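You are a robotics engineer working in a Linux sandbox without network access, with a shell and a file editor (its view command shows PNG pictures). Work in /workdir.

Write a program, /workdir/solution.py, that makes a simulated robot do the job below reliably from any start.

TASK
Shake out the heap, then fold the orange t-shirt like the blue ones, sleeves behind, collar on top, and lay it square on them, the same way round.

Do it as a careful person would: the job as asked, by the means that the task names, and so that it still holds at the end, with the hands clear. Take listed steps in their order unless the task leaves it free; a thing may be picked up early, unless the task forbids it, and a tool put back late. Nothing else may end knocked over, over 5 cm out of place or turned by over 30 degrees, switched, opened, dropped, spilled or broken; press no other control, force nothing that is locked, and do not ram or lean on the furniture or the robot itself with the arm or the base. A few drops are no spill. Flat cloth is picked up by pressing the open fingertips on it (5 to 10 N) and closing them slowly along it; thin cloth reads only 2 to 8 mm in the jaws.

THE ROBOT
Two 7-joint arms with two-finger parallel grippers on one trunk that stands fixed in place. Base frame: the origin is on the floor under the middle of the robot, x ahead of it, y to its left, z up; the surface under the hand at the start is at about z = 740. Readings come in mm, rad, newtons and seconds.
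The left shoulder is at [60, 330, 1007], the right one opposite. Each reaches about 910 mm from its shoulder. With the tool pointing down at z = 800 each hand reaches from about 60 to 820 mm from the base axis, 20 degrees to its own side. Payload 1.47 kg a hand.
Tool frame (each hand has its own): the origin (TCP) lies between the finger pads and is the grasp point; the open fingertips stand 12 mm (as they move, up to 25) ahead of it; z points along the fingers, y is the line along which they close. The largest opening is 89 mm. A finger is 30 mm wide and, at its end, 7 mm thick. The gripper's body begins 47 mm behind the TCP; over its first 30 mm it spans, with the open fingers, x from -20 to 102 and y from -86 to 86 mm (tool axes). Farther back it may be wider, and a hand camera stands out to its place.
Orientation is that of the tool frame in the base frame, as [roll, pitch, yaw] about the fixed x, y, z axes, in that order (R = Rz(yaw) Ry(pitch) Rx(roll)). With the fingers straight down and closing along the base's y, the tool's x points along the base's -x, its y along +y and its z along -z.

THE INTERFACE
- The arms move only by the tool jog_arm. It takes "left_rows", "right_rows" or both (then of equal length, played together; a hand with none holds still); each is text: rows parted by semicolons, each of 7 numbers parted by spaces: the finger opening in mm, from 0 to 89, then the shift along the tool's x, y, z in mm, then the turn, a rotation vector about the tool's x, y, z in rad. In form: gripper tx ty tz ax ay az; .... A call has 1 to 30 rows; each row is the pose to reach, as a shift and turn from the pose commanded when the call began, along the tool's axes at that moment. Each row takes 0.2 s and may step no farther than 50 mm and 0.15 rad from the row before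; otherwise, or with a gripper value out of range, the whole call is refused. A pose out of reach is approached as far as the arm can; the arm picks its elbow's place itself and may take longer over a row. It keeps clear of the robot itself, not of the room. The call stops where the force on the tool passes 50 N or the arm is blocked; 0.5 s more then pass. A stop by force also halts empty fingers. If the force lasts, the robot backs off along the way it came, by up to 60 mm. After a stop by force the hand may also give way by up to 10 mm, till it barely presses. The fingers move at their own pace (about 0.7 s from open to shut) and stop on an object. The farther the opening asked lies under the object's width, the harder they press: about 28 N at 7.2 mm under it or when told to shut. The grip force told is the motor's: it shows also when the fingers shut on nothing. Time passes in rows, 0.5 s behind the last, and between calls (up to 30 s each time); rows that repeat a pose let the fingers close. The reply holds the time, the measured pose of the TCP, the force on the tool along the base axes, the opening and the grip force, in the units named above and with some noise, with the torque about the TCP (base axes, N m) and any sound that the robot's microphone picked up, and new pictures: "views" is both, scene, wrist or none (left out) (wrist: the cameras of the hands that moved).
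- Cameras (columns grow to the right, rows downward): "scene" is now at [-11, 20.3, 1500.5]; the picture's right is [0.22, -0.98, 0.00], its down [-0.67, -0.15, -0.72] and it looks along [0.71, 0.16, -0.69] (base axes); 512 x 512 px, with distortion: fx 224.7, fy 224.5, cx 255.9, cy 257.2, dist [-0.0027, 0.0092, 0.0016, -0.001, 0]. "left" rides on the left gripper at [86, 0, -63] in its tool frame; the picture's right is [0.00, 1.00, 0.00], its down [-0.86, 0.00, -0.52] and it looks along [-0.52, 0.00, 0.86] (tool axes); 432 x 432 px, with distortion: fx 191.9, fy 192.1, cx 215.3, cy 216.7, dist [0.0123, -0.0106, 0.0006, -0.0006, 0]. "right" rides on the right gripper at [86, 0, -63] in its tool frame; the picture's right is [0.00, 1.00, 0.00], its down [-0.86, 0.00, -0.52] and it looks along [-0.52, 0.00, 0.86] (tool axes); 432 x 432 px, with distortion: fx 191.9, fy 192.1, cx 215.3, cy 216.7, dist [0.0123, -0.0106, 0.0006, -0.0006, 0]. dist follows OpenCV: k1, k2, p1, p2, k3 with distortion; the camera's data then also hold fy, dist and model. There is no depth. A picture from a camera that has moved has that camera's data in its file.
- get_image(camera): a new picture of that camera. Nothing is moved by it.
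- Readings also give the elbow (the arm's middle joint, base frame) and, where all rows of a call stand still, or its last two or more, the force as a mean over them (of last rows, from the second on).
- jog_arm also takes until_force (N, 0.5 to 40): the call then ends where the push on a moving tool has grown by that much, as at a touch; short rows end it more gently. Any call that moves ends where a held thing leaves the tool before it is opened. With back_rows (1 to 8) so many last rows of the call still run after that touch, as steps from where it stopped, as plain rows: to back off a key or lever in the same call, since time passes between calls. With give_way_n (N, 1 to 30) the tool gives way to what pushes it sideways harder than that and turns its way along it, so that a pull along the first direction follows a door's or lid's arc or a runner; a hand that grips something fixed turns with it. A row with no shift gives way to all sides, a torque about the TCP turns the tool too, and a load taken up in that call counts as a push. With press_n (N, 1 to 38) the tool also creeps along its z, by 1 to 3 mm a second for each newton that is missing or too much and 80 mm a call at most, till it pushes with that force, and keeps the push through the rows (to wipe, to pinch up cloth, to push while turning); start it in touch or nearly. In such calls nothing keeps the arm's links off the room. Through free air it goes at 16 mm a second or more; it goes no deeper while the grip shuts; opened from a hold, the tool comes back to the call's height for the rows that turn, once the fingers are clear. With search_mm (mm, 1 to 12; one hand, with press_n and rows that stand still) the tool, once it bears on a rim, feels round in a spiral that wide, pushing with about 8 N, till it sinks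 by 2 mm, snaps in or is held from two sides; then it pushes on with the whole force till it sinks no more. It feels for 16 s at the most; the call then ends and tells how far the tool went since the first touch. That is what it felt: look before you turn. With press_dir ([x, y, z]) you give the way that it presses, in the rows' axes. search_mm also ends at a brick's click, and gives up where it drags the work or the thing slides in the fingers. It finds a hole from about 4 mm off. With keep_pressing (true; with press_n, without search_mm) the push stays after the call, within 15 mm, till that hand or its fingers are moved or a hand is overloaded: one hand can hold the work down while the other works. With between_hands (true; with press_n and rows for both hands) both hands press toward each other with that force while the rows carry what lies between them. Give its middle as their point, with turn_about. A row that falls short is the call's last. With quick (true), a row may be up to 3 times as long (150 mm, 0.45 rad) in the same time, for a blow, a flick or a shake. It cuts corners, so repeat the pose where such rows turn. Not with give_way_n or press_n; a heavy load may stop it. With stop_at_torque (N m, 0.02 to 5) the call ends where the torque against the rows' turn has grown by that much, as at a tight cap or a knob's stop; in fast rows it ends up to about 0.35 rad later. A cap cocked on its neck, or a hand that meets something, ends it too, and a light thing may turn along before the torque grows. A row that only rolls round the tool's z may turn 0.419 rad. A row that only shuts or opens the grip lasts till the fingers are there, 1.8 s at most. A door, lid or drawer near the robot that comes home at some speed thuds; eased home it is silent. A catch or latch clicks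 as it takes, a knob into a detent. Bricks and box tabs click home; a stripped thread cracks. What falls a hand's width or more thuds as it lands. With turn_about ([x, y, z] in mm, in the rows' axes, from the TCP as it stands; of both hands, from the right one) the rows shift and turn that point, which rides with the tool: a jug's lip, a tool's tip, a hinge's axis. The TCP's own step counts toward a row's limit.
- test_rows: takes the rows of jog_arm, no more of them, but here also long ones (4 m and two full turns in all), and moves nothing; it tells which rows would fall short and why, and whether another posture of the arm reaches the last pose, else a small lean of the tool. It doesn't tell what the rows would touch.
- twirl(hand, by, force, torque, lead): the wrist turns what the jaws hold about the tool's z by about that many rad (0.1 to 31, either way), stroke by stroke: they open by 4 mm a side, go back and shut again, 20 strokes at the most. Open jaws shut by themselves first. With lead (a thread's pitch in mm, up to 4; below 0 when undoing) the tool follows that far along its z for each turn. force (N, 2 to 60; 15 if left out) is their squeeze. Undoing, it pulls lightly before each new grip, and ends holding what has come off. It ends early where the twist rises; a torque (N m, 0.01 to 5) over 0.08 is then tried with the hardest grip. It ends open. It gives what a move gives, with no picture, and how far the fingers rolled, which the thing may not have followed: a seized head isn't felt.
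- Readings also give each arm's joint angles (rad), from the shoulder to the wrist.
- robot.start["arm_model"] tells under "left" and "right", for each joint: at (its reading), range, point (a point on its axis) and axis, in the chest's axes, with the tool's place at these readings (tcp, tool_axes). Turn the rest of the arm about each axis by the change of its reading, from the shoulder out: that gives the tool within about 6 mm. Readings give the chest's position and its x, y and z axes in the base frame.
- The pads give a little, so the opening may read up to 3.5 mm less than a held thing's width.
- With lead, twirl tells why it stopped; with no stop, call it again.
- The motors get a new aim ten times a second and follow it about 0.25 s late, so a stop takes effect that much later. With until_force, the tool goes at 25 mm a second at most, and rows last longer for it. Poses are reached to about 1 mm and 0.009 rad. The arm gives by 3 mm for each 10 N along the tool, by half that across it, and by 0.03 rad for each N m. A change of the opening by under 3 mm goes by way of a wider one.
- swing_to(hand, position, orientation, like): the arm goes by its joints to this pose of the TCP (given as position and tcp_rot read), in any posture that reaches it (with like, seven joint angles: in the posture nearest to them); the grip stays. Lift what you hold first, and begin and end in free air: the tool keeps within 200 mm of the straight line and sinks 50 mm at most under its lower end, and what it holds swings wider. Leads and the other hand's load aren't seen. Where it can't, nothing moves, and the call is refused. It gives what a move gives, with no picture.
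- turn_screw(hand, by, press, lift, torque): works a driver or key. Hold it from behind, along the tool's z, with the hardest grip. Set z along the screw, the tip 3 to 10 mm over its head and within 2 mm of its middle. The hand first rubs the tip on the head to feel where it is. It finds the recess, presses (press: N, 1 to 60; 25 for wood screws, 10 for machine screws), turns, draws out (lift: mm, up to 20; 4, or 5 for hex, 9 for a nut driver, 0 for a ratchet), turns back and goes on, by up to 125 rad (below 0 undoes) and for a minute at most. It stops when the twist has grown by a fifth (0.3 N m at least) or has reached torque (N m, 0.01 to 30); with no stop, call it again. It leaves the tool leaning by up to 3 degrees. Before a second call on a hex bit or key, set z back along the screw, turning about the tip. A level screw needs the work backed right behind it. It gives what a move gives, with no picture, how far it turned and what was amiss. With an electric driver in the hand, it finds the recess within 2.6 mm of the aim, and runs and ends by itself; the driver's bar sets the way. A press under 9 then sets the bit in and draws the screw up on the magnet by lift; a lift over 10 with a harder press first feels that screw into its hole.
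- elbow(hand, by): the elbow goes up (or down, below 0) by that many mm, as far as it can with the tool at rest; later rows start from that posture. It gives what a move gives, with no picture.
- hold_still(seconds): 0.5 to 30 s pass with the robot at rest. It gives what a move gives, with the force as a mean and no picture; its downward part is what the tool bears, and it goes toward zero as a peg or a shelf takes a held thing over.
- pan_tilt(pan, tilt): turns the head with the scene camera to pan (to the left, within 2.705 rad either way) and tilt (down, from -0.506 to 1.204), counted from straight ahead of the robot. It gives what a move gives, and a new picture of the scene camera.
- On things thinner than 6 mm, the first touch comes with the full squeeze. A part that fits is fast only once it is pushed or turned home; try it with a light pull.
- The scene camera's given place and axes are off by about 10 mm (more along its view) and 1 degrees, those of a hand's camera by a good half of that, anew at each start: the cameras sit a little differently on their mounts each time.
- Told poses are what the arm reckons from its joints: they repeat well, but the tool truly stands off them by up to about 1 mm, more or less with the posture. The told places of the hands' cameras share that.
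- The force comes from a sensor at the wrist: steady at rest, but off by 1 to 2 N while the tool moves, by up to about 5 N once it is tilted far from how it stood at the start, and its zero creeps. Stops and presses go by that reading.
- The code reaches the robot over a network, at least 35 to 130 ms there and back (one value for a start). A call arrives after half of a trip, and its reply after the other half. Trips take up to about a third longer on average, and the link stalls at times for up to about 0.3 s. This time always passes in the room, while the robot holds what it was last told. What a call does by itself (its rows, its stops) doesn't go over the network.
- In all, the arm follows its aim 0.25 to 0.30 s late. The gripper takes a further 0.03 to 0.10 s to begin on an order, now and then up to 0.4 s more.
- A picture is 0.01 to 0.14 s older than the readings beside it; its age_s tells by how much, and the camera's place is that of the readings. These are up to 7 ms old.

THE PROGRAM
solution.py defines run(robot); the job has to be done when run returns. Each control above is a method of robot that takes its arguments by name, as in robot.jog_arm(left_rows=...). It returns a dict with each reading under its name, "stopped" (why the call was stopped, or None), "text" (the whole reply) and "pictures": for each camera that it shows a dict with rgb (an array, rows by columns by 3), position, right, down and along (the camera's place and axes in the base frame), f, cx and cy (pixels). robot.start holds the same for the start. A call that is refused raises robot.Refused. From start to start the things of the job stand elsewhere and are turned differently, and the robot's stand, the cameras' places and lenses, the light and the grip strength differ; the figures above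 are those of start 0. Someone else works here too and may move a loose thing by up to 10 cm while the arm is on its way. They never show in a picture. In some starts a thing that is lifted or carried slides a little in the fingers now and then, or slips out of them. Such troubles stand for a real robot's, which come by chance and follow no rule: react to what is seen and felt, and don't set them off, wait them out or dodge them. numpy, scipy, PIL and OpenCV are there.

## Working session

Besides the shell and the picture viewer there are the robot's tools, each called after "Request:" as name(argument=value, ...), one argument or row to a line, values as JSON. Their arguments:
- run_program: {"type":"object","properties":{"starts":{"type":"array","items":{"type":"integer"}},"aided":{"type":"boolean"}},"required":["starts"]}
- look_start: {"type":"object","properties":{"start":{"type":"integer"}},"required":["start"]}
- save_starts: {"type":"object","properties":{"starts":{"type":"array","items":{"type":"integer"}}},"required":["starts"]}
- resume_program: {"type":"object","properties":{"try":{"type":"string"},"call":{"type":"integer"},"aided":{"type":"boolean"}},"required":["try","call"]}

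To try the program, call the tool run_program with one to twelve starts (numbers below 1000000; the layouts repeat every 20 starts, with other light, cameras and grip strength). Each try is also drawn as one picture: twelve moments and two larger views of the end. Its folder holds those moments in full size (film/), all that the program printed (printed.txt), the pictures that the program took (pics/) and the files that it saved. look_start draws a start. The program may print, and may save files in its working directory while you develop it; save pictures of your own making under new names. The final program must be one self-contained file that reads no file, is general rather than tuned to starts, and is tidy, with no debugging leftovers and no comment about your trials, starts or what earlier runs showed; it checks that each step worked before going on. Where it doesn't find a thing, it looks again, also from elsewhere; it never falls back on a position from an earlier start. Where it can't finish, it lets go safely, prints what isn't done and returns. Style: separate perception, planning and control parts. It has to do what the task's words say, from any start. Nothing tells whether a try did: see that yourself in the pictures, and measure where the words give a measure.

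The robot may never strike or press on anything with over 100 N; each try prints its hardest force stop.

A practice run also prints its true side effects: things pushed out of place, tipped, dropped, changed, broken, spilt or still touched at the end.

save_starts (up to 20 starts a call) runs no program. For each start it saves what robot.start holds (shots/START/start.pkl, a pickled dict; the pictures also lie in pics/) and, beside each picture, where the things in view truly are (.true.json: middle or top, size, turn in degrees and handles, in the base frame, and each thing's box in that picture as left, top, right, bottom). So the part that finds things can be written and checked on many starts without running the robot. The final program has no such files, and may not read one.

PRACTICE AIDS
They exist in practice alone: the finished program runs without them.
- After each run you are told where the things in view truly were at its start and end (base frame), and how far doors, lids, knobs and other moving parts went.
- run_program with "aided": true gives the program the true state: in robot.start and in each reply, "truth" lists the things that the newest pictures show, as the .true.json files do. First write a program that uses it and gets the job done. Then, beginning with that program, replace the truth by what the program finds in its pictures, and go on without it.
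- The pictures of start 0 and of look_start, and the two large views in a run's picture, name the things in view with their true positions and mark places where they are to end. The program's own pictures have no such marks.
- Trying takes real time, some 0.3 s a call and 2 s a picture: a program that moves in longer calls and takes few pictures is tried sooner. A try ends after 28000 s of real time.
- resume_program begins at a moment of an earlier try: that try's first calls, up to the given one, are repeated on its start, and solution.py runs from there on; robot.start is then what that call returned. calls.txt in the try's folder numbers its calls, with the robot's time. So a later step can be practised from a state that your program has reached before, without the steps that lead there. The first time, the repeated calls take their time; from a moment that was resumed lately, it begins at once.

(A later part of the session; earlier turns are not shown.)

Request:
run_program(
  starts=[112,113,114,115,116,117,118,119,120,122,126,131],
  aided=true,
)

```text
start 112: the program ran to its end; ended at 81 s after 58 calls; force stops 0; side effects: none; picture: runs/021_start112/film.png
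truly, at the start (base frame, mm): orange club t-shirt middle [504.0, 93.0, 775.0], its own corners (two of the hem, then the upper outer ends) [[423.0, 98.0, 742.0], [499.0, 116.0, 741.0], [521.0, -5.0, 741.0], [443.0, 166.0, 744.0]], the middle of its top edge [595.0, 40.0, 741.0], 17% lying open; folded club t-shirt middle [468.0, -341.0, 771.0], turned -84.0 degrees; folded club t-shirt middle [478.0, -334.0, 750.0], turned -85.0 degrees
truly, at the end (base frame, mm): orange club t-shirt middle [683.0, 194.0, 746.0], its own corners (two of the hem, then the upper outer ends) [[520.0, 159.0, 742.0], [657.0, 341.0, 753.0], [561.0, 384.0, 744.0], [771.0, -86.0, 749.0]], the middle of its top edge [575.0, 108.0, 742.0], 52% lying open; folded club t-shirt middle [468.0, -341.0, 771.0], turned -84.0 degrees; folded club t-shirt middle [478.0, -334.0, 750.0], turned -85.0 degrees
Setback: the cloth is out of reach.
Not done: the orange t-shirt is not folded on the pile.

start 113: the program ran to its end; ended at 91 s after 61 calls; force stops 0; side effects: none; picture: runs/021_start113/film.png
truly, at the start (base frame, mm): orange club t-shirt middle [486.0, 73.0, 775.0], its own corners (two of the hem, then the upper outer ends) [[567.0, 69.0, 742.0], [491.0, 50.0, 741.0], [469.0, 171.0, 741.0], [547.0, 0.0, 744.0]], the middle of its top edge [395.0, 126.0, 741.0], 17% lying open; folded club t-shirt middle [654.0, -325.0, 771.0], turned -93.0 degrees; folded club t-shirt middle [660.0, -326.0, 750.0], turned -95.0 degrees
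truly, at the end (base frame, mm): orange club t-shirt middle [712.0, 105.0, 749.0], its own corners (two of the hem, then the upper outer ends) [[545.0, 282.0, 742.0], [753.0, 340.0, 775.0], [736.0, 28.0, 744.0], [600.0, -77.0, 749.0]], the middle of its top edge [719.0, -94.0, 748.0], 53% lying open; folded club t-shirt middle [654.0, -325.0, 771.0], turned -93.0 degrees; folded club t-shirt middle [660.0, -326.0, 750.0], turned -95.0 degrees
Setback: the hand could not get over the cloth.
Not done: the orange t-shirt is not folded on the pile.

start 114: the program ran to its end; ended at 94 s after 61 calls; force stops 0; side effects: none; picture: runs/021_start114/film.png
truly, at the start (base frame, mm): orange club t-shirt middle [505.0, 71.0, 777.0], its own corners (two of the hem, then the upper outer ends) [[517.0, 3.0, 742.0], [487.0, 48.0, 742.0], [495.0, 181.0, 741.0], [568.0, 57.0, 745.0]], the middle of its top edge [512.0, 107.0, 797.0], 16% lying open; folded club t-shirt middle [619.0, -405.0, 771.0], turned -84.0 degrees; folded club t-shirt middle [628.0, -399.0, 750.0], turned -85.0 degrees
truly, at the end (base frame, mm): orange club t-shirt middle [686.0, 103.0, 747.0], its own corners (two of the hem, then the upper outer ends) [[775.0, 399.0, 758.0], [495.0, 245.0, 753.0], [549.0, -93.0, 744.0], [613.0, 126.0, 741.0]], the middle of its top edge [740.0, -88.0, 742.0], 64% lying open; folded club t-shirt middle [619.0, -405.0, 771.0], turned -84.0 degrees; folded club t-shirt middle [628.0, -399.0, 750.0], turned -85.0 degrees
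Setback: the hand could not get over the cloth.
Not done: the orange t-shirt is not folded on the pile.

start 115: the program ran to its end; ended at 160 s after 87 calls; force stops 0; side effects: none; picture: runs/021_start115/film.png
truly, at the start (base frame, mm): orange club t-shirt middle [505.0, 71.0, 777.0], its own corners (two of the hem, then the upper outer ends) [[517.0, 3.0, 742.0], [487.0, 48.0, 742.0], [495.0, 181.0, 741.0], [568.0, 57.0, 745.0]], the middle of its top edge [512.0, 107.0, 797.0], 16% lying open; folded club t-shirt middle [605.0, -436.0, 771.0], turned -96.0 degrees; folded club t-shirt middle [611.0, -441.0, 750.0], turned -97.0 degrees
truly, at the end (base frame, mm): orange club t-shirt middle [558.0, 94.0, 757.0], its own corners (two of the hem, then the upper outer ends) [[492.0, 242.0, 766.0], [491.0, -41.0, 756.0], [563.0, -52.0, 750.0], [619.0, 258.0, 741.0]], the middle of its top edge [531.0, 86.0, 742.0], 28% lying open; folded club t-shirt middle [605.0, -436.0, 771.0], turned -96.0 degrees; folded club t-shirt middle [611.0, -441.0, 750.0], turned -97.0 degrees
Setback: end.
Not done: the orange t-shirt is not folded on the pile.

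start 116: the program ran to its end; ended at 94 s after 65 calls; force stops 0; side effects: none; picture: runs/021_start116/film.png
truly, at the start (base frame, mm): orange club t-shirt middle [505.0, 71.0, 777.0], its own corners (two of the hem, then the upper outer ends) [[517.0, 3.0, 742.0], [487.0, 48.0, 742.0], [495.0, 181.0, 741.0], [568.0, 57.0, 745.0]], the middle of its top edge [512.0, 107.0, 797.0], 16% lying open; folded club t-shirt middle [565.0, -374.0, 771.0], turned -102.0 degrees; folded club t-shirt middle [571.0, -380.0, 750.0], turned -103.0 degrees
truly, at the end (base frame, mm): orange club t-shirt middle [711.0, 155.0, 750.0], its own corners (two of the hem, then the upper outer ends) [[760.0, 392.0, 773.0], [624.0, 168.0, 741.0], [713.0, -119.0, 742.0], [535.0, 277.0, 741.0]], the middle of its top edge [633.0, 18.0, 742.0], 45% lying open; folded club t-shirt middle [565.0, -374.0, 771.0], turned -102.0 degrees; folded club t-shirt middle [571.0, -380.0, 750.0], turned -103.0 degrees
Setback: the hand could not get over the cloth.
Not done: the orange t-shirt is not folded on the pile.

start 117: the program ran to its end; ended at 187 s after 102 calls; force stops 0; side effects: none; picture: runs/021_start117/film.png
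truly, at the start (base frame, mm): orange club t-shirt middle [505.0, 71.0, 777.0], its own corners (two of the hem, then the upper outer ends) [[517.0, 3.0, 742.0], [487.0, 48.0, 742.0], [495.0, 181.0, 741.0], [568.0, 57.0, 745.0]], the middle of its top edge [512.0, 107.0, 797.0], 16% lying open; folded club t-shirt middle [575.0, -312.0, 771.0], turned -105.0 degrees; folded club t-shirt middle [581.0, -317.0, 750.0], turned -106.0 degrees
truly, at the end (base frame, mm): orange club t-shirt middle [550.0, 111.0, 763.0], its own corners (two of the hem, then the upper outer ends) [[568.0, -102.0, 761.0], [557.0, -138.0, 742.0], [478.0, 161.0, 741.0], [585.0, 237.0, 826.0]], the middle of its top edge [533.0, 251.0, 745.0], 29% lying open; folded club t-shirt middle [575.0, -312.0, 771.0], turned -105.0 degrees; folded club t-shirt middle [581.0, -317.0, 750.0], turned -106.0 degrees
Setback: end.
Not done: the orange t-shirt is not folded on the pile.

start 118: the program ran to its end; ended at 180 s after 100 calls; force stops 0; side effects: none; picture: runs/021_start118/film.png
truly, at the start (base frame, mm): orange club t-shirt middle [486.0, 73.0, 775.0], its own corners (two of the hem, then the upper outer ends) [[567.0, 69.0, 742.0], [491.0, 50.0, 741.0], [469.0, 171.0, 741.0], [547.0, 0.0, 744.0]], the middle of its top edge [395.0, 126.0, 741.0], 17% lying open; folded club t-shirt middle [510.0, -322.0, 771.0], turned -110.0 degrees; folded club t-shirt middle [517.0, -323.0, 750.0], turned -111.0 degrees
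truly, at the end (base frame, mm): orange club t-shirt middle [559.0, 100.0, 757.0], its own corners (two of the hem, then the upper outer ends) [[600.0, 233.0, 784.0], [571.0, -34.0, 810.0], [608.0, -77.0, 741.0], [612.0, 247.0, 741.0]], the middle of its top edge [523.0, 107.0, 742.0], 30% lying open; folded club t-shirt middle [510.0, -322.0, 771.0], turned -110.0 degrees; folded club t-shirt middle [517.0, -323.0, 750.0], turned -111.0 degrees
Setback: end.
Not done: the orange t-shirt is not folded on the pile.

start 119: the program ran to its end; ended at 112 s after 72 calls; force stops 0; side effects: none; picture: runs/021_start119/film.png
truly, at the start (base frame, mm): orange club t-shirt middle [486.0, 73.0, 775.0], its own corners (two of the hem, then the upper outer ends) [[567.0, 69.0, 742.0], [491.0, 50.0, 741.0], [469.0, 171.0, 741.0], [547.0, 0.0, 744.0]], the middle of its top edge [395.0, 126.0, 741.0], 17% lying open; folded club t-shirt middle [500.0, -377.0, 771.0], turned -113.0 degrees; folded club t-shirt middle [506.0, -376.0, 750.0], turned -115.0 degrees
truly, at the end (base frame, mm): orange club t-shirt middle [552.0, 130.0, 780.0], its own corners (two of the hem, then the upper outer ends) [[652.0, 118.0, 742.0], [533.0, 117.0, 742.0], [501.0, 156.0, 771.0], [575.0, 91.0, 801.0]], the middle of its top edge [528.0, 155.0, 812.0], 15% lying open; folded club t-shirt middle [500.0, -377.0, 771.0], turned -113.0 degrees; folded club t-shirt middle [506.0, -376.0, 750.0], turned -115.0 degrees
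Setback: the cloth slipped out of the fingers.
Not done: the orange t-shirt is not folded on the pile.

start 120: the program ran to its end; ended at 186 s after 101 calls; force stops 0; side effects: none; picture: runs/021_start120/film.png
truly, at the start (base frame, mm): orange club t-shirt middle [505.0, 71.0, 777.0], its own corners (two of the hem, then the upper outer ends) [[517.0, 3.0, 742.0], [487.0, 48.0, 742.0], [495.0, 181.0, 741.0], [568.0, 57.0, 745.0]], the middle of its top edge [512.0, 107.0, 797.0], 16% lying open; folded club t-shirt middle [642.0, -403.0, 771.0], turned -92.0 degrees; folded club t-shirt middle [648.0, -403.0, 750.0], turned -93.0 degrees
truly, at the end (base frame, mm): orange club t-shirt middle [564.0, 94.0, 762.0], its own corners (two of the hem, then the upper outer ends) [[533.0, 255.0, 843.0], [510.0, -55.0, 768.0], [639.0, -72.0, 741.0], [576.0, 270.0, 741.0]], the middle of its top edge [514.0, 95.0, 742.0], 27% lying open; folded club t-shirt middle [642.0, -403.0, 771.0], turned -92.0 degrees; folded club t-shirt middle [648.0, -403.0, 750.0], turned -93.0 degrees
Setback: end.
Not done: the orange t-shirt is not folded on the pile.

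start 122: the program ran to its end; ended at 182 s after 101 calls; force stops 0; side effects: none; picture: runs/021_start122/film.png
truly, at the start (base frame, mm): orange club t-shirt middle [505.0, 71.0, 777.0], its own corners (two of the hem, then the upper outer ends) [[517.0, 3.0, 742.0], [487.0, 47.0, 742.0], [495.0, 181.0, 741.0], [568.0, 57.0, 745.0]], the middle of its top edge [512.0, 107.0, 797.0], 16% lying open; folded club t-shirt middle [541.0, -481.0, 771.0], turned -73.0 degrees; folded club t-shirt middle [549.0, -472.0, 750.0], turned -75.0 degrees
truly, at the end (base frame, mm): orange club t-shirt middle [566.0, 96.0, 755.0], its own corners (two of the hem, then the upper outer ends) [[492.0, 266.0, 769.0], [547.0, -13.0, 787.0], [614.0, -65.0, 741.0], [607.0, 271.0, 741.0]], the middle of its top edge [522.0, 89.0, 742.0], 30% lying open; folded club t-shirt middle [541.0, -481.0, 771.0], turned -73.0 degrees; folded club t-shirt middle [549.0, -472.0, 750.0], turned -75.0 degrees
Setback: end.
Not done: the orange t-shirt is not folded on the pile.

start 126: the program ran to its end; ended at 175 s after 100 calls; force stops 0; side effects: none; picture: runs/021_start126/film.png
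truly, at the start (base frame, mm): orange club t-shirt middle [505.0, 71.0, 777.0], its own corners (two of the hem, then the upper outer ends) [[517.0, 3.0, 742.0], [487.0, 48.0, 742.0], [495.0, 181.0, 741.0], [568.0, 57.0, 745.0]], the middle of its top edge [512.0, 107.0, 797.0], 16% lying open; folded club t-shirt middle [484.0, -407.0, 771.0], turned -84.0 degrees; folded club t-shirt middle [494.0, -401.0, 750.0], turned -86.0 degrees
truly, at the end (base frame, mm): orange club t-shirt middle [569.0, 96.0, 760.0], its own corners (two of the hem, then the upper outer ends) [[547.0, 267.0, 782.0], [546.0, -68.0, 802.0], [624.0, -63.0, 741.0], [610.0, 252.0, 741.0]], the middle of its top edge [520.0, 93.0, 742.0], 27% lying open; folded club t-shirt middle [484.0, -407.0, 771.0], turned -84.0 degrees; folded club t-shirt middle [494.0, -401.0, 750.0], turned -86.0 degrees
Setback: end.
Not done: the orange t-shirt is not folded on the pile.

start 131: the program ran to its end; ended at 202 s after 106 calls; force stops 0; side effects: none; picture: runs/021_start131/film.png
truly, at the start (base frame, mm): orange club t-shirt middle [505.0, 71.0, 777.0], its own corners (two of the hem, then the upper outer ends) [[517.0, 3.0, 742.0], [487.0, 48.0, 742.0], [495.0, 181.0, 741.0], [568.0, 57.0, 745.0]], the middle of its top edge [512.0, 107.0, 797.0], 16% lying open; folded club t-shirt middle [499.0, -374.0, 771.0], turned -114.0 degrees; folded club t-shirt middle [505.0, -372.0, 750.0], turned -115.0 degrees
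truly, at the end (base frame, mm): orange club t-shirt middle [547.0, 111.0, 766.0], its own corners (two of the hem, then the upper outer ends) [[556.0, -34.0, 793.0], [488.0, -43.0, 742.0], [508.0, 177.0, 741.0], [561.0, 282.0, 806.0]], the middle of its top edge [497.0, 246.0, 749.0], 23% lying open; folded club t-shirt middle [499.0, -374.0, 771.0], turned -114.0 degrees; folded club t-shirt middle [505.0, -372.0, 750.0], turned -115.0 degrees
Setback: end.
Not done: the orange t-shirt is not folded on the pile.
```

```bash
cd /workdir && wc -l src/*.py && cat src/a_geom.py src/b_camera.py src/c_map.py
```

```text
   63 src/a_geom.py
  138 src/b_camera.py
  131 src/c_map.py
   85 src/d_lie.py
   46 src/d_pile.py
  152 src/e_control.py
  201 src/f_skills.py
   73 src/g_plan.py
  248 src/h_task.py
 1137 total
"""Shake out a heaped t-shirt, fold it like the ones on the pile and lay it on them.

Lengths are in mm and angles in rad, in the robot's base frame.  On a shirt, u runs
across it from its middle line and v runs from the top of the neck towards the hem.
"""
from collections import namedtuple

import cv2
import numpy as np
from scipy import ndimage
from scipy.optimize import least_squares, minimize
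from scipy.spatial.transform import Rotation

HANDS = ('left', 'right')
SIDE = {'left': 1, 'right': -1}
OTHER = {'left': 'right', 'right': 'left'}
TABLE_Z = 740.0


def unit(vector):
    vector = np.asarray(vector, float)
    return vector / max(np.linalg.norm(vector), 1e-9)


def perp(vector):
    return np.array([-vector[1], vector[0]], float)


def heading(vector):
    return np.arctan2(vector[1], vector[0])


def direction(angle):
    return np.array([np.cos(angle), np.sin(angle)])


def wrap(angle):
    return (angle + np.pi) % (2 * np.pi) - np.pi


def distance(a, b):
    return np.linalg.norm(np.asarray(a, float) - b, axis=-1)


def at(xy, z):
    return np.array([xy[0], xy[1], z], float)


class Frame:
    """A shirt's (u, v) axes on the table: where its neck is and which way its hem lies."""

    def __init__(self, origin, angle):
        self.origin, self.angle = np.asarray(origin, float), angle
        self.v = direction(angle)
        self.u = perp(self.v)

    def world(self, uv):
        return self.origin + np.asarray(uv, float) @ np.array([self.u, self.v])

    def local(self, xy):
        return (np.asarray(xy, float) - self.origin) @ np.array([self.u, self.v]).T


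# ---------------------------------------------------------------------------------------
# Perception: cameras
# ---------------------------------------------------------------------------------------

class View:
    """One picture with its camera; `fix` is the turn and shift of the camera on its mount."""

    def __init__(self, name, picture, fix=(0,) * 6):
        self.name, self.rgb = name, picture['rgb']
        axes = np.array([picture['right'], picture['down'], picture['along']], float).T
        self.position = np.asarray(picture['position'], float) + axes @ np.asarray(fix[3:], float)
        self.axes = axes @ Rotation.from_rotvec(fix[:3]).as_matrix()
        self.focal = np.array([picture['f'], picture.get('fy', picture['f'])])
        self.centre = np.array([picture['cx'], picture['cy']])
        self.dist = np.asarray(picture.get('dist', [0] * 5), float)

    def slopes(self, points):
        """Tangents of the angles to the right of and below the optical axis."""
        local = (np.asarray(points, float) - self.position) @ self.axes
        return np.clip(local[..., :2] / np.maximum(local[..., 2:], 1e-3), -1.7, 1.7)

    def project(self, points):
        x, y = np.moveaxis(self.slopes(points), -1, 0)
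        k1, k2, p1, p2, k3 = self.dist
        r2 = x * x + y * y
        gain = 1 + r2 * (k1 + r2 * (k2 + r2 * k3))
        bent = np.stack([x * gain + 2 * p1 * x * y + p2 * (r2 + 2 * x * x),
                         y * gain + 2 * p2 * x * y + p1 * (r2 + 2 * y * y)], -1)
        return bent * self.focal + self.centre

    def rays(self, pixels):
        normal = ((np.asarray(pixels, float) - self.centre) / self.focal).reshape(-1, 1, 2)
        slopes = cv2.undistortPoints(normal, np.eye(3), self.dist).reshape(-1, 2)
        return np.c_[slopes, np.ones(len(slopes))] @ self.axes.T


def channels(rgb):
    return np.moveaxis(rgb.astype(np.float32), -1, 0)


def is_orange(rgb):
    r, g, b = channels(rgb)
    return (r > 1.25 * g) & (r > 1.6 * b) & (r > 45) & (g > 0.9 * b)


def is_green(rgb):
    r, g, b = channels(rgb)
    return (g - 0.7 * r - 0.3 * b > 0.12 * g) & (g > 0.93 * b) & (g > 12)


def is_blue(rgb):
    r, g, b = channels(rgb)
    return (b > 1.2 * g) & (b > 1.45 * r) & (b > 35)


def is_white(rgb, cloth_red):
    """The print's white, judged against the brightness of the cloth round it."""
    r, g, b = channels(rgb)
    return (b > 0.62 * r) & (g > 0.72 * r) & (r > 0.62 * cloth_red)


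def largest_blob(mask):
    labels, count = ndimage.label(mask)
    if count == 0:
        return mask
    return labels == 1 + np.argmax(np.bincount(labels.ravel())[1:])


def table_rim(rgb):
    """Sub-pixel points on the outline of the green table top."""
    smooth = cv2.GaussianBlur(rgb.astype(np.float32), (0, 0), 0.8)
    greenness = smooth @ np.array([-0.7, 1.0, -0.3], np.float32)
    mask = cv2.morphologyEx(is_green(smooth).astype(np.uint8), cv2.MORPH_OPEN, np.ones((5, 5)))
    offsets = np.arange(-4, 4.1, 0.5)
    found = [np.zeros((0, 2))]
    for contour in cv2.findContours(mask, cv2.RETR_EXTERNAL, cv2.CHAIN_APPROX_NONE)[0]:
        points = contour[:, 0].astype(float)
        if len(points) < 200:
            continue
        normals = (np.roll(points, -5, 0) - np.roll(points, 5, 0))[:, ::-1] * [-1, 1]
        normals /= np.linalg.norm(normals, axis=1, keepdims=True) + 1e-9
        inside = (points.min(1) > 6) & (points.max(1) < len(mask) - 7)
        points, normals = points[inside][::3], normals[inside][::3]
        probes = points[:, None] + normals[:, None] * offsets[:, None]
        profile = ndimage.map_coordinates(greenness, [probes[..., 1], probes[..., 0]], order=1)
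        inner, outer = profile[:, :3].mean(1), profile[:, -3:].mean(1)
        clean = (inner > 8) & (outer < 0.4 * inner) & (outer > -0.5 * inner)
        share = (profile - outer[:, None])[clean] / (inner - outer)[clean, None]
        found.append(points[clean] + normals[clean] * (0.5 * share.sum(1) - 4.25)[:, None])
    return np.vstack(found)


def calibrate(views):
    """Mounting errors of all cameras, from the table's outline being one flat rectangle.

    Returns the fix of each camera and the table's near, far, right and left edge.
    """
    names = HANDS + ('scene',)
    spread = np.array([[0.008] * 3 + [4, 4, 8]] * 2 + [[0.014] * 3 + [8, 8, 16]])
    rims = [(view, table_rim(view.rgb)) for view in views]
    rims = [(view, view.rays(rim) @ view.axes) for view, rim in rims if len(rim) > 10]

    def on_table(x):
        fixes = dict(zip(names, x[:18].reshape(3, 6) * spread))
        points, pixel = [], []
        for view, local in rims:
            fix = fixes[view.name]
            rays = local @ (view.axes @ Rotation.from_rotvec(fix[:3]).as_matrix()).T
            eye = view.position + view.axes @ fix[3:]
            fall = np.maximum(-rays[:, 2], 0.05)
            depth = (eye[2] - TABLE_Z) / fall
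            points.append(eye[:2] + rays[:, :2] * depth[:, None])
            pixel.append(depth * np.linalg.norm(rays, axis=1) / fall / view.focal[0])
        along = direction(x[22])
        return np.vstack(points) @ np.array([along, perp(along)]).T, np.concatenate(pixel)

    points, _ = on_table(np.zeros(23))
    edges = []
    for axis in (0, 1):
        low, high = np.percentile(points[:, axis], [0.5, 99.5])
        edges += [np.median(points[abs(points[:, axis] - end) < 45, axis]) for end in (low, high)]
    x = np.r_[np.zeros(18), edges, 0]
    for gate in (40, 15, 6):
        points, pixel = on_table(x)
        gaps = abs(points[:, [0, 0, 1, 1]] - x[18:22])
        edge = gaps.argmin(1)
        near = np.flatnonzero(gaps.min(1) < gate * np.maximum(1, pixel / 3))

        def residuals(x):
            miss = (on_table(x)[0][near, edge[near] // 2] - x[18 + edge[near]]) / pixel[near]
            soft = gate / 8
            robust = np.sign(miss) * soft * np.sqrt(np.log1p((miss / soft) ** 2))
            return np.r_[robust, 0.8 * x[:18], (x[18:22] - edges) / 200, x[22] / 0.2]

        x = least_squares(residuals, x, x_scale=np.r_[np.ones(18), [5] * 4, 0.005], max_nfev=15).x
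    return dict(zip(names, x[:18].reshape(3, 6) * spread)), x[18:22]


# ---------------------------------------------------------------------------------------
# Perception: the table from above
# ---------------------------------------------------------------------------------------

CELL = 2.0
MAP_ORIGIN = np.array([200.0, -720.0])
MAP_SHAPE = (440, 680)
MAP_XY = MAP_ORIGIN + CELL * np.moveaxis(np.indices(MAP_SHAPE), 0, -1)


def gripper_mask(view):
    """The pixels of a hand camera that its own gripper may hide."""
    below = (np.indices(view.rgb.shape[:2])[0] - view.centre[1]) / view.focal[1]
    plain = is_orange(view.rgb) | is_green(view.rgb) | is_blue(view.rgb)
    other = ndimage.binary_opening(~plain & (below > 0.1), iterations=2)
    mask = ndimage.binary_propagation(below > 0.7, mask=other | (below > 0.7))
    return ndimage.binary_dilation(mask, iterations=3).astype(np.uint8)


def rectify(view, z):
    """The picture laid on the level plane z, and the cells that the camera sees there."""
    points = np.dstack([MAP_XY, np.full(MAP_SHAPE, z)])
    pixels = view.project(points).astype(np.float32)
    seen = (pixels.min(-1) > 1) & (pixels.max(-1) < len(view.rgb) - 2)
    rgb = cv2.remap(view.rgb, pixels[..., 0], pixels[..., 1], cv2.INTER_LINEAR)
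    if view.name in HANDS:
        seen &= cv2.remap(gripper_mask(view), pixels[..., 0], pixels[..., 1], cv2.INTER_NEAREST) == 0
    return rgb, seen


def outline(mask):
    """The outer boundary of the largest blob, as points on the table."""
    contours = cv2.findContours(mask.astype(np.uint8), cv2.RETR_EXTERNAL, cv2.CHAIN_APPROX_NONE)[0]
    if not contours:
        return np.zeros((0, 2))
    return MAP_ORIGIN + CELL * max(contours, key=cv2.contourArea)[:, 0, ::-1]


class TopView:
    """What lies on the table, from one or more views; the earlier views take precedence."""

    def __init__(self, views, z=TABLE_Z + 4):
        self.rgb = np.zeros(MAP_SHAPE + (3,), np.uint8)
        self.seen = np.zeros(MAP_SHAPE, bool)
        for view in views:
            rgb, seen = rectify(view, z)
            self.rgb[seen & ~self.seen] = rgb[seen & ~self.seen]
            self.seen |= seen
        orange = largest_blob(ndimage.binary_opening(is_orange(self.rgb)))
        red, green, _ = channels(self.rgb)
        orange = ndimage.binary_dilation(orange, iterations=3, mask=red > 1.12 * green)
        self.cloth, self.print = orange, np.zeros(MAP_SHAPE, bool)
        if orange.any():
            hull = cv2.convexHull(np.argwhere(orange)[:, ::-1].astype(np.int32))
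            within = cv2.fillConvexPoly(np.zeros(MAP_SHAPE, np.uint8), hull, 1) > 0
            white = within & is_white(self.rgb, np.median(self.rgb[orange][:, 0]))
            white &= ~is_green(self.rgb)
            closed = ndimage.binary_closing(orange | white, iterations=2)
            self.cloth = largest_blob(ndimage.binary_fill_holes(closed))
            self.print = white & ~orange & ndimage.binary_fill_holes(orange)
        self.points = MAP_XY[self.cloth]
        self.outline = outline(self.cloth)
        self.area = len(self.points) * CELL ** 2

    def edge(self, near, outward, span=45, half_width=15):
        """Where the cloth ends, going outward along a finger's track through `near`."""
        along = (self.points - near) @ outward
        track = (abs((self.points - near) @ perp(outward)) < half_width) & (abs(along) < span)
        if track.sum() < 12 or along[track].max() > span - 2 * CELL:
            return None
        return near + outward * (np.sort(along[track])[-3] + CELL / 2)

    def extreme(self, outward, near=None, radius=80):
        """The point of the outline that stands out farthest in a direction."""
        points = self.outline
        if near is not None and (distance(points, near) < radius).any():
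            points = points[distance(points, near) < radius]
        along = points @ outward
        return points[along > along.max() - 2.5].mean(0)


# ---------------------------------------------------------------------------------------
# Perception: the shirt and the pile
# ---------------------------------------------------------------------------------------

NECK, SHOULDER, CUFF_TOP = (52, 0), (171, 52), (253, 98)
CUFF_LOW, ARMPIT, HEM = (213, 191), (171, 191), (171, 484)
HALF_SHIRT = np.array([(20, 10), NECK, (62, 14), SHOULDER, CUFF_TOP, CUFF_LOW, ARMPIT, HEM], float)
SHIRT = np.vstack([HALF_SHIRT, HALF_SHIRT[::-1] * [-1, 1]])
SHIRT_AREA = cv2.contourArea(SHIRT.astype(np.float32))


def draw(polygons, shrink=1):
    """A mask of the map's cells inside any of the polygons."""
    canvas = np.zeros((MAP_SHAPE[0] // shrink, MAP_SHAPE[1] // shrink), np.uint8)
    for polygon in polygons:
        if len(polygon) > 2:
            cells = (polygon - MAP_ORIGIN)[:, ::-1] / (CELL * shrink)
            cv2.fillPoly(canvas, [np.round(cells * 16).astype(np.int32)], 1, shift=4)
    return canvas > 0


def overlap(a, b):
    return np.count_nonzero(a & b) / max(np.count_nonzero(a | b), 1)


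def refine(cost, guess, steps, rounds=150):
    guess = np.asarray(guess, float)
    simplex = np.vstack([guess, guess + np.diag(steps)])
    best = minimize(cost, guess, method='Nelder-Mead',
                    options={'initial_simplex': simplex, 'maxfev': rounds, 'xatol': 0.05})
    return best.fun, best.x


def fit_outline(mask, polygon, angles, within=True):
    """The frame in which a polygon covers a mask best `within` a region, and how well it does."""
    middle = MAP_XY[mask].mean(0)
    moments = cv2.moments(polygon.astype(np.float32))
    centroid = np.array([moments['m10'], moments['m01']]) / moments['m00']

    def frame(x):
        return Frame(Frame(x[:2], x[2]).world(-centroid), x[2])

    def cost(x):
        return -overlap(mask & within, draw([frame(x).world(polygon)]) & within)

    guesses = sorted((np.r_[middle, angle] for angle in angles), key=cost)[:2]
    score, best = min((refine(cost, guess, [8, 8, 0.06]) for guess in guesses), key=lambda r: r[0])
    return frame(best), -score
```

```bash
cd /workdir && cat src/d_lie.py src/d_pile.py src/e_control.py
```

```text
Lie = namedtuple('Lie', 'score hems cuffs')
Lie.__doc__ = 'How the shirt lies: the places of both hem corners or both cuffs, where they are free.'


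def fold_along(a, b, stays):
    """The shirt's outline when folded along a-b, with the side of the point `stays` left in place."""
    normal = unit(perp(b - a))
    normal *= np.sign((stays - a) @ normal)
    sheet = Frame((400, 0), 0)
    cells = sheet.local(MAP_XY[draw([sheet.world(SHIRT)])])
    cells -= 2 * np.minimum((cells - a) @ normal, 0)[:, None] * normal
    mask = np.zeros(MAP_SHAPE, bool)
    mask[tuple(np.round((sheet.world(cells) - MAP_ORIGIN) / CELL).astype(int).T)] = True
    border = sheet.local(outline(ndimage.binary_closing(mask, iterations=2)))
    return cv2.approxPolyDP(border.astype(np.float32), 3, True)[:, 0].astype(float)


def patterns():
    """The outlines that the shirt takes when laid down from two of its corners."""
    hems, flip = np.array([HEM, HEM]) * [[1, 1], [-1, 1]], np.array([-1.0, 1.0])
    yield SHIRT, hems, None
    for cuff in (CUFF_TOP, CUFF_LOW):
        yield fold_along(np.array(cuff, float), cuff * flip, hems[0]), hems, None
    for held in (NECK, SHOULDER, CUFF_LOW):
        shape = fold_along(np.array(CUFF_TOP, float), held * flip, hems[0])
        yield shape, hems, None
        yield shape * flip, hems, None
    for held in (NECK, SHOULDER):
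        shape = fold_along(held * flip, hems[0], hems[1])
        yield shape, hems, None
        yield shape * flip, hems * flip, None
    for held in (CUFF_TOP, CUFF_LOW):
        cuffs = np.array([held * flip, CUFF_TOP])
        shape = fold_along(cuffs[0], hems[0], cuffs[1])
        yield shape, None, cuffs
        yield shape * flip, None, cuffs * flip


def recognise(top):
    """The pattern that fits the cloth best, with its free corners as they are seen."""
    if top.area < 0.45 * SHIRT_AREA:
        return Lie(0, None, None)
    fits = [(*fit_outline(top.cloth, shape, np.arange(0, 2 * np.pi, 0.25)), hems, cuffs)
            for shape, hems, cuffs in patterns()]
    frame, score, hems, cuffs = max(fits, key=lambda fit: fit[1])
    if hems is not None:
        return Lie(score, [top.extreme(frame.v + frame.u * np.sign(hem[0]), frame.world(hem))
                           for hem in hems], None)
    middle = top.points.mean(0)
    return Lie(score, None, [top.extreme(unit(cuff - middle), cuff) for cuff in frame.world(cuffs)])


def shows_print(top):
    return np.count_nonzero(top.print) * CELL ** 2 > 700


HALF_FOLDED = np.array([(20, 10), NECK, (62, 14), (90, 24), (171, 24), SHOULDER, CUFF_TOP,
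                        CUFF_LOW, ARMPIT, (171, 242)], float)
HALF_FOLDED = np.vstack([HALF_FOLDED, HALF_FOLDED[::-1] * [-1, 1]])


def find_cuff(top, frame, side):
    """The upper and lower corner of a sleeve that lies out to one side, as (|u|, v)."""
    border = frame.local(top.outline) * [side, 1]
    border = border[border[:, 0] > HEM[0] + 20]
    if len(border) < 20:
        return None
    return border[np.argmax(border @ [0.8, -0.6])], border[np.argmax(border @ [0.5, 0.85])]


Packet = namedtuple('Packet', 'frame width length fill')
Packet.__doc__ = 'A folded shirt: `frame` is at the middle of its collar edge, with v towards its fold.'


def find_packet(top, angle):
    """The tightest rectangle round the cloth whose v axis is near `angle`."""
    def extent(turn):
        return np.percentile(Frame((0, 0), turn).local(top.points), [0.3, 99.7], axis=0)

    angle = min(angle + np.arange(-0.3, 0.3, 0.01), key=lambda turn: np.diff(extent(turn), axis=0).prod())
    low, high = extent(angle) + [[-CELL / 2], [CELL / 2]]
    frame = Frame(Frame((0, 0), angle).world(((low[0] + high[0]) / 2, low[1])), angle)
    return Packet(frame, *(high - low), top.area / np.prod(high - low))


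Pile = namedtuple('Pile', 'frame width length top')
Pile.__doc__ = "The top shirt of the pile: `frame` is at its collar edge, with v towards its fold."


def pile_masks(view, z):
    """The blue pile and the white frame of its print, or None if it is not wholly in view."""
    rgb, seen = rectify(view, z)
    blue = largest_blob(ndimage.binary_opening(is_blue(rgb) & seen, iterations=2))
    if blue.sum() * CELL ** 2 < 15000:
        return None
    hull = draw([cv2.convexHull(MAP_XY[blue].astype(np.float32))[:, 0]])
    red = channels(rgb)[0]
    level = (np.median(red[blue]) + np.percentile(red[hull], 97)) / 2
    white = hull & (red > level) & ~is_orange(rgb)
    shirt = ndimage.binary_fill_holes(ndimage.binary_closing(blue | white, iterations=2))
    patch = largest_blob(ndimage.binary_opening(ndimage.binary_fill_holes(white), iterations=6))
    if not patch.any() or not seen[ndimage.binary_dilation(shirt, iterations=3)].all():
        return None
    return shirt, patch


def pile_height(views):
    """The height of the pile's print, by the parallax between two views of it."""
    level = TABLE_Z + 30
    masks = [pile_masks(view, level) for view in views]
    if any(mask is None for mask in masks):
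        return None
    spots = [MAP_XY[mask[1]].mean(0) for mask in masks]
    slopes = [(view.position[:2] - spot) / (view.position[2] - level) for view, spot in zip(views, spots)]
    closing = slopes[0] - slopes[1]
    return level + (spots[1] - spots[0]) @ closing / (closing @ closing)


def find_pile(view, top):
    masks = pile_masks(view, top - 5)
    if masks is None:
        return None
    shirt, patch = MAP_XY[masks[0]], MAP_XY[masks[1]]
    down = np.linalg.eigh(np.cov(patch.T))[1][:, 0]
    down *= np.sign(down @ (patch.mean(0) - shirt.mean(0)))
    axes = Frame((0, 0), heading(down))
    low, high = np.percentile(axes.local(shirt), [0.1, 99.9], axis=0)
    middle = (axes.local(patch).mean(0)[0] + (low[0] + high[0]) / 2) / 2
    return Pile(Frame(axes.world((middle, low[1])), axes.angle), *(high - low), top)


# ---------------------------------------------------------------------------------------
# Control: the arms
# ---------------------------------------------------------------------------------------

TIP = 25.0                      # the shut fingertips stand this far ahead of the TCP
WRIST_TO_TIP = 271.6
SHOULDERS = {hand: np.array([60.0, 330.0 * SIDE[hand], 1007.0]) for hand in HANDS}
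DOWNWARD = Rotation.from_matrix(np.diag([-1.0, 1.0, -1.0]))

Goal = namedtuple('Goal', 'tip yaw grip lean', defaults=(None,) * 4)
Goal.__doc__ = """Where the fingertips go; `lean` is the way and angle that they point off straight down.

What is left out stays as it is, but a new place without a lean means an upright hand.
"""


def pointing(lean):
    angle = np.linalg.norm(lean)
    return np.r_[np.asarray(lean) * np.sinc(angle / np.pi), -np.cos(angle)]


def stretch(hand, tip, axis):
    """How far the arm is stretched with the tool along `axis`, as a share of its reach."""
    wrist = np.asarray(tip) - WRIST_TO_TIP * axis - SHOULDERS[hand]
    along = wrist @ axis
    return np.hypot(np.linalg.norm(wrist - along * axis) - 76, along) / 625


def tool_rotation(hand, state):
    """The tool's turn for (x, y, z, yaw, lean x, lean y), leaning outward as reach needs."""
    wanted = Rotation.from_rotvec([state[5], -state[4], 0]) * Rotation.from_euler('z', state[3]) * DOWNWARD
    axis = wanted.apply([0, 0, 1.0])
    if stretch(hand, state[:3], axis) < 1:
        return wanted
    hinge = at(-perp(unit(state[:2] - SHOULDERS[hand][:2])), 0)
    angles = np.arange(0, 1.7, 0.01)[:, None]
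    axes = (axis * np.cos(angles) + np.cross(hinge, axis) * np.sin(angles)
            + hinge * (hinge @ axis) * (1 - np.cos(angles)))
    needs = np.array([stretch(hand, state[:3], leant) for leant in axes])
    least = np.argmax(needs < 1) if needs.min() < 1 else needs.argmin()
    return Rotation.from_rotvec(hinge * angles[least]) * wanted


class Arms:
    """Moves both hands along lists of goals and keeps the latest readings."""

    def __init__(self, robot):
        self.robot, self.readings = robot, dict(robot.start)
        self.grip = {hand: round(self.width(hand)) if self.width(hand) > 20 else 0 for hand in HANDS}
        self.state, self.rotation = {}, {}
        for hand in HANDS:
            self.adopt(hand, SIDE[hand] * (self.readings[hand + '_joint angles'][6] + 2.6))

    def width(self, hand):
        return self.readings[hand + '_width']

    def force(self, hand):
        return np.array(self.readings[hand + '_ft_force'])

    def turn(self, hand):
        return Rotation.from_euler('xyz', self.readings[hand + '_tcp_rot'])

    def tip(self, hand):
        return np.array(self.readings[hand + '_position']) + self.turn(hand).apply([0, 0, TIP])

    def adopt(self, hand, yaw_near):
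        """Take the measured pose as the commanded one."""
        rotation = self.rotation[hand] = self.turn(hand)
        axis = rotation.apply([0, 0, 1.0])
        lean = unit(axis[:2]) * np.arccos(np.clip(-axis[2], -1, 1))
        yaw = heading((Rotation.from_rotvec([-lean[1], lean[0], 0]) * rotation).apply([-1.0, 0, 0]))
        self.state[hand] = np.r_[self.tip(hand), yaw_near + wrap(yaw - yaw_near), lean]

    def path(self, goals, step, turn):
        """Rows of (state, rotation, grip) for each hand, played together."""
        state = {hand: self.state[hand] for hand in goals}
        grip = dict(self.grip)
        rows = {hand: [] for hand in goals}
        shares = np.linspace(0, 1, 9)
        for leg in range(max(map(len, goals.values()))):
            ends, cost = {}, np.full(len(shares) - 1, 1e-9)
            for hand, way in goals.items():
                goal, end = way[min(leg, len(way) - 1)], state[hand].copy()
                if goal.tip is not None:
                    end[:3], end[4:] = goal.tip, 0
                if goal.yaw is not None:
                    end[3] = goal.yaw
                if goal.lean is not None:
                    end[4:] = goal.lean
                if goal.grip is not None:
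                    grip[hand] = goal.grip
                ends[hand] = end
                turns = Rotation.concatenate(
                    [tool_rotation(hand, state[hand] + (end - state[hand]) * s) for s in shares])
                cost = np.maximum(cost, (turns[:-1].inv() * turns[1:]).magnitude() / turn)
                cost = np.maximum(cost, distance(end[:3], state[hand][:3]) / len(cost) / step)
            total = np.r_[0, np.cumsum(cost)]
            count = max(1, int(np.ceil(total[-1] - 1e-4)))
            for share in np.interp(np.arange(1, count + 1) / count * total[-1], total, shares):
                for hand in goals:
                    between = state[hand] + (ends[hand] - state[hand]) * share
                    rows[hand].append((between, tool_rotation(hand, between), grip[hand]))
            state = ends
        return rows

    def row_text(self, hand, rows):
        back = self.rotation[hand].inv()
        start = self.state[hand][:3] - self.rotation[hand].apply([0, 0, TIP])
        numbers = [[grip, *back.apply(state[:3] - rotation.apply([0, 0, TIP]) - start),
                    *(back * rotation).as_rotvec()] for state, rotation, grip in rows]
        return '; '.join(' '.join(f'{n:.4f}' for n in row) for row in numbers)

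    def move(self, goals, step=45.0, **options):
        """Follow the goals of each hand at `step` mm a row; tells whether all were reached."""
        quick = step > 45
        if quick:
            options['quick'] = True
        rows = self.path(goals, step, 0.36 if quick else 0.125)
        for first in range(0, len(next(iter(rows.values()))), 30):
            part = {hand: way[first:first + 30] for hand, way in rows.items()}
            texts = {hand + '_rows': self.row_text(hand, way) for hand, way in part.items()}
            reply = self.robot.jog_arm(**texts, **options)
            self.readings.update(reply)
            reached = not reply['stopped']
            for hand, way in part.items():
                state, self.rotation[hand], self.grip[hand] = way[-1]
                self.state[hand] = state.copy()
                if (self.rotation[hand].inv() * self.turn(hand)).magnitude() > 0.04:
                    self.adopt(hand, state[3])
                    reached = False
                elif 'press_n' in options:
                    give = 0.3 * abs(self.force(hand)[2]) * self.rotation[hand].apply([0, 0, 1.0])
                    self.state[hand][:3] = self.tip(hand) + give
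                elif reply['stopped'] or distance(state[:3], self.tip(hand)) > 6:
                    self.state[hand][:3] = self.tip(hand)
                    reached = False
            if not reached:
                return False
        return True

    def swing(self, hand, goal, like):
        """Go by the joints to an upright pose, in the posture nearest to `like`."""
        rotation = Rotation.from_euler('z', goal.yaw) * DOWNWARD
        try:
            self.readings.update(self.robot.swing_to(
                hand=hand, position=(goal.tip - rotation.apply([0, 0, TIP])).tolist(),
                orientation=rotation.as_euler('xyz').tolist(), like=like))
        except self.robot.Refused:
            return
        self.adopt(hand, goal.yaw)
```

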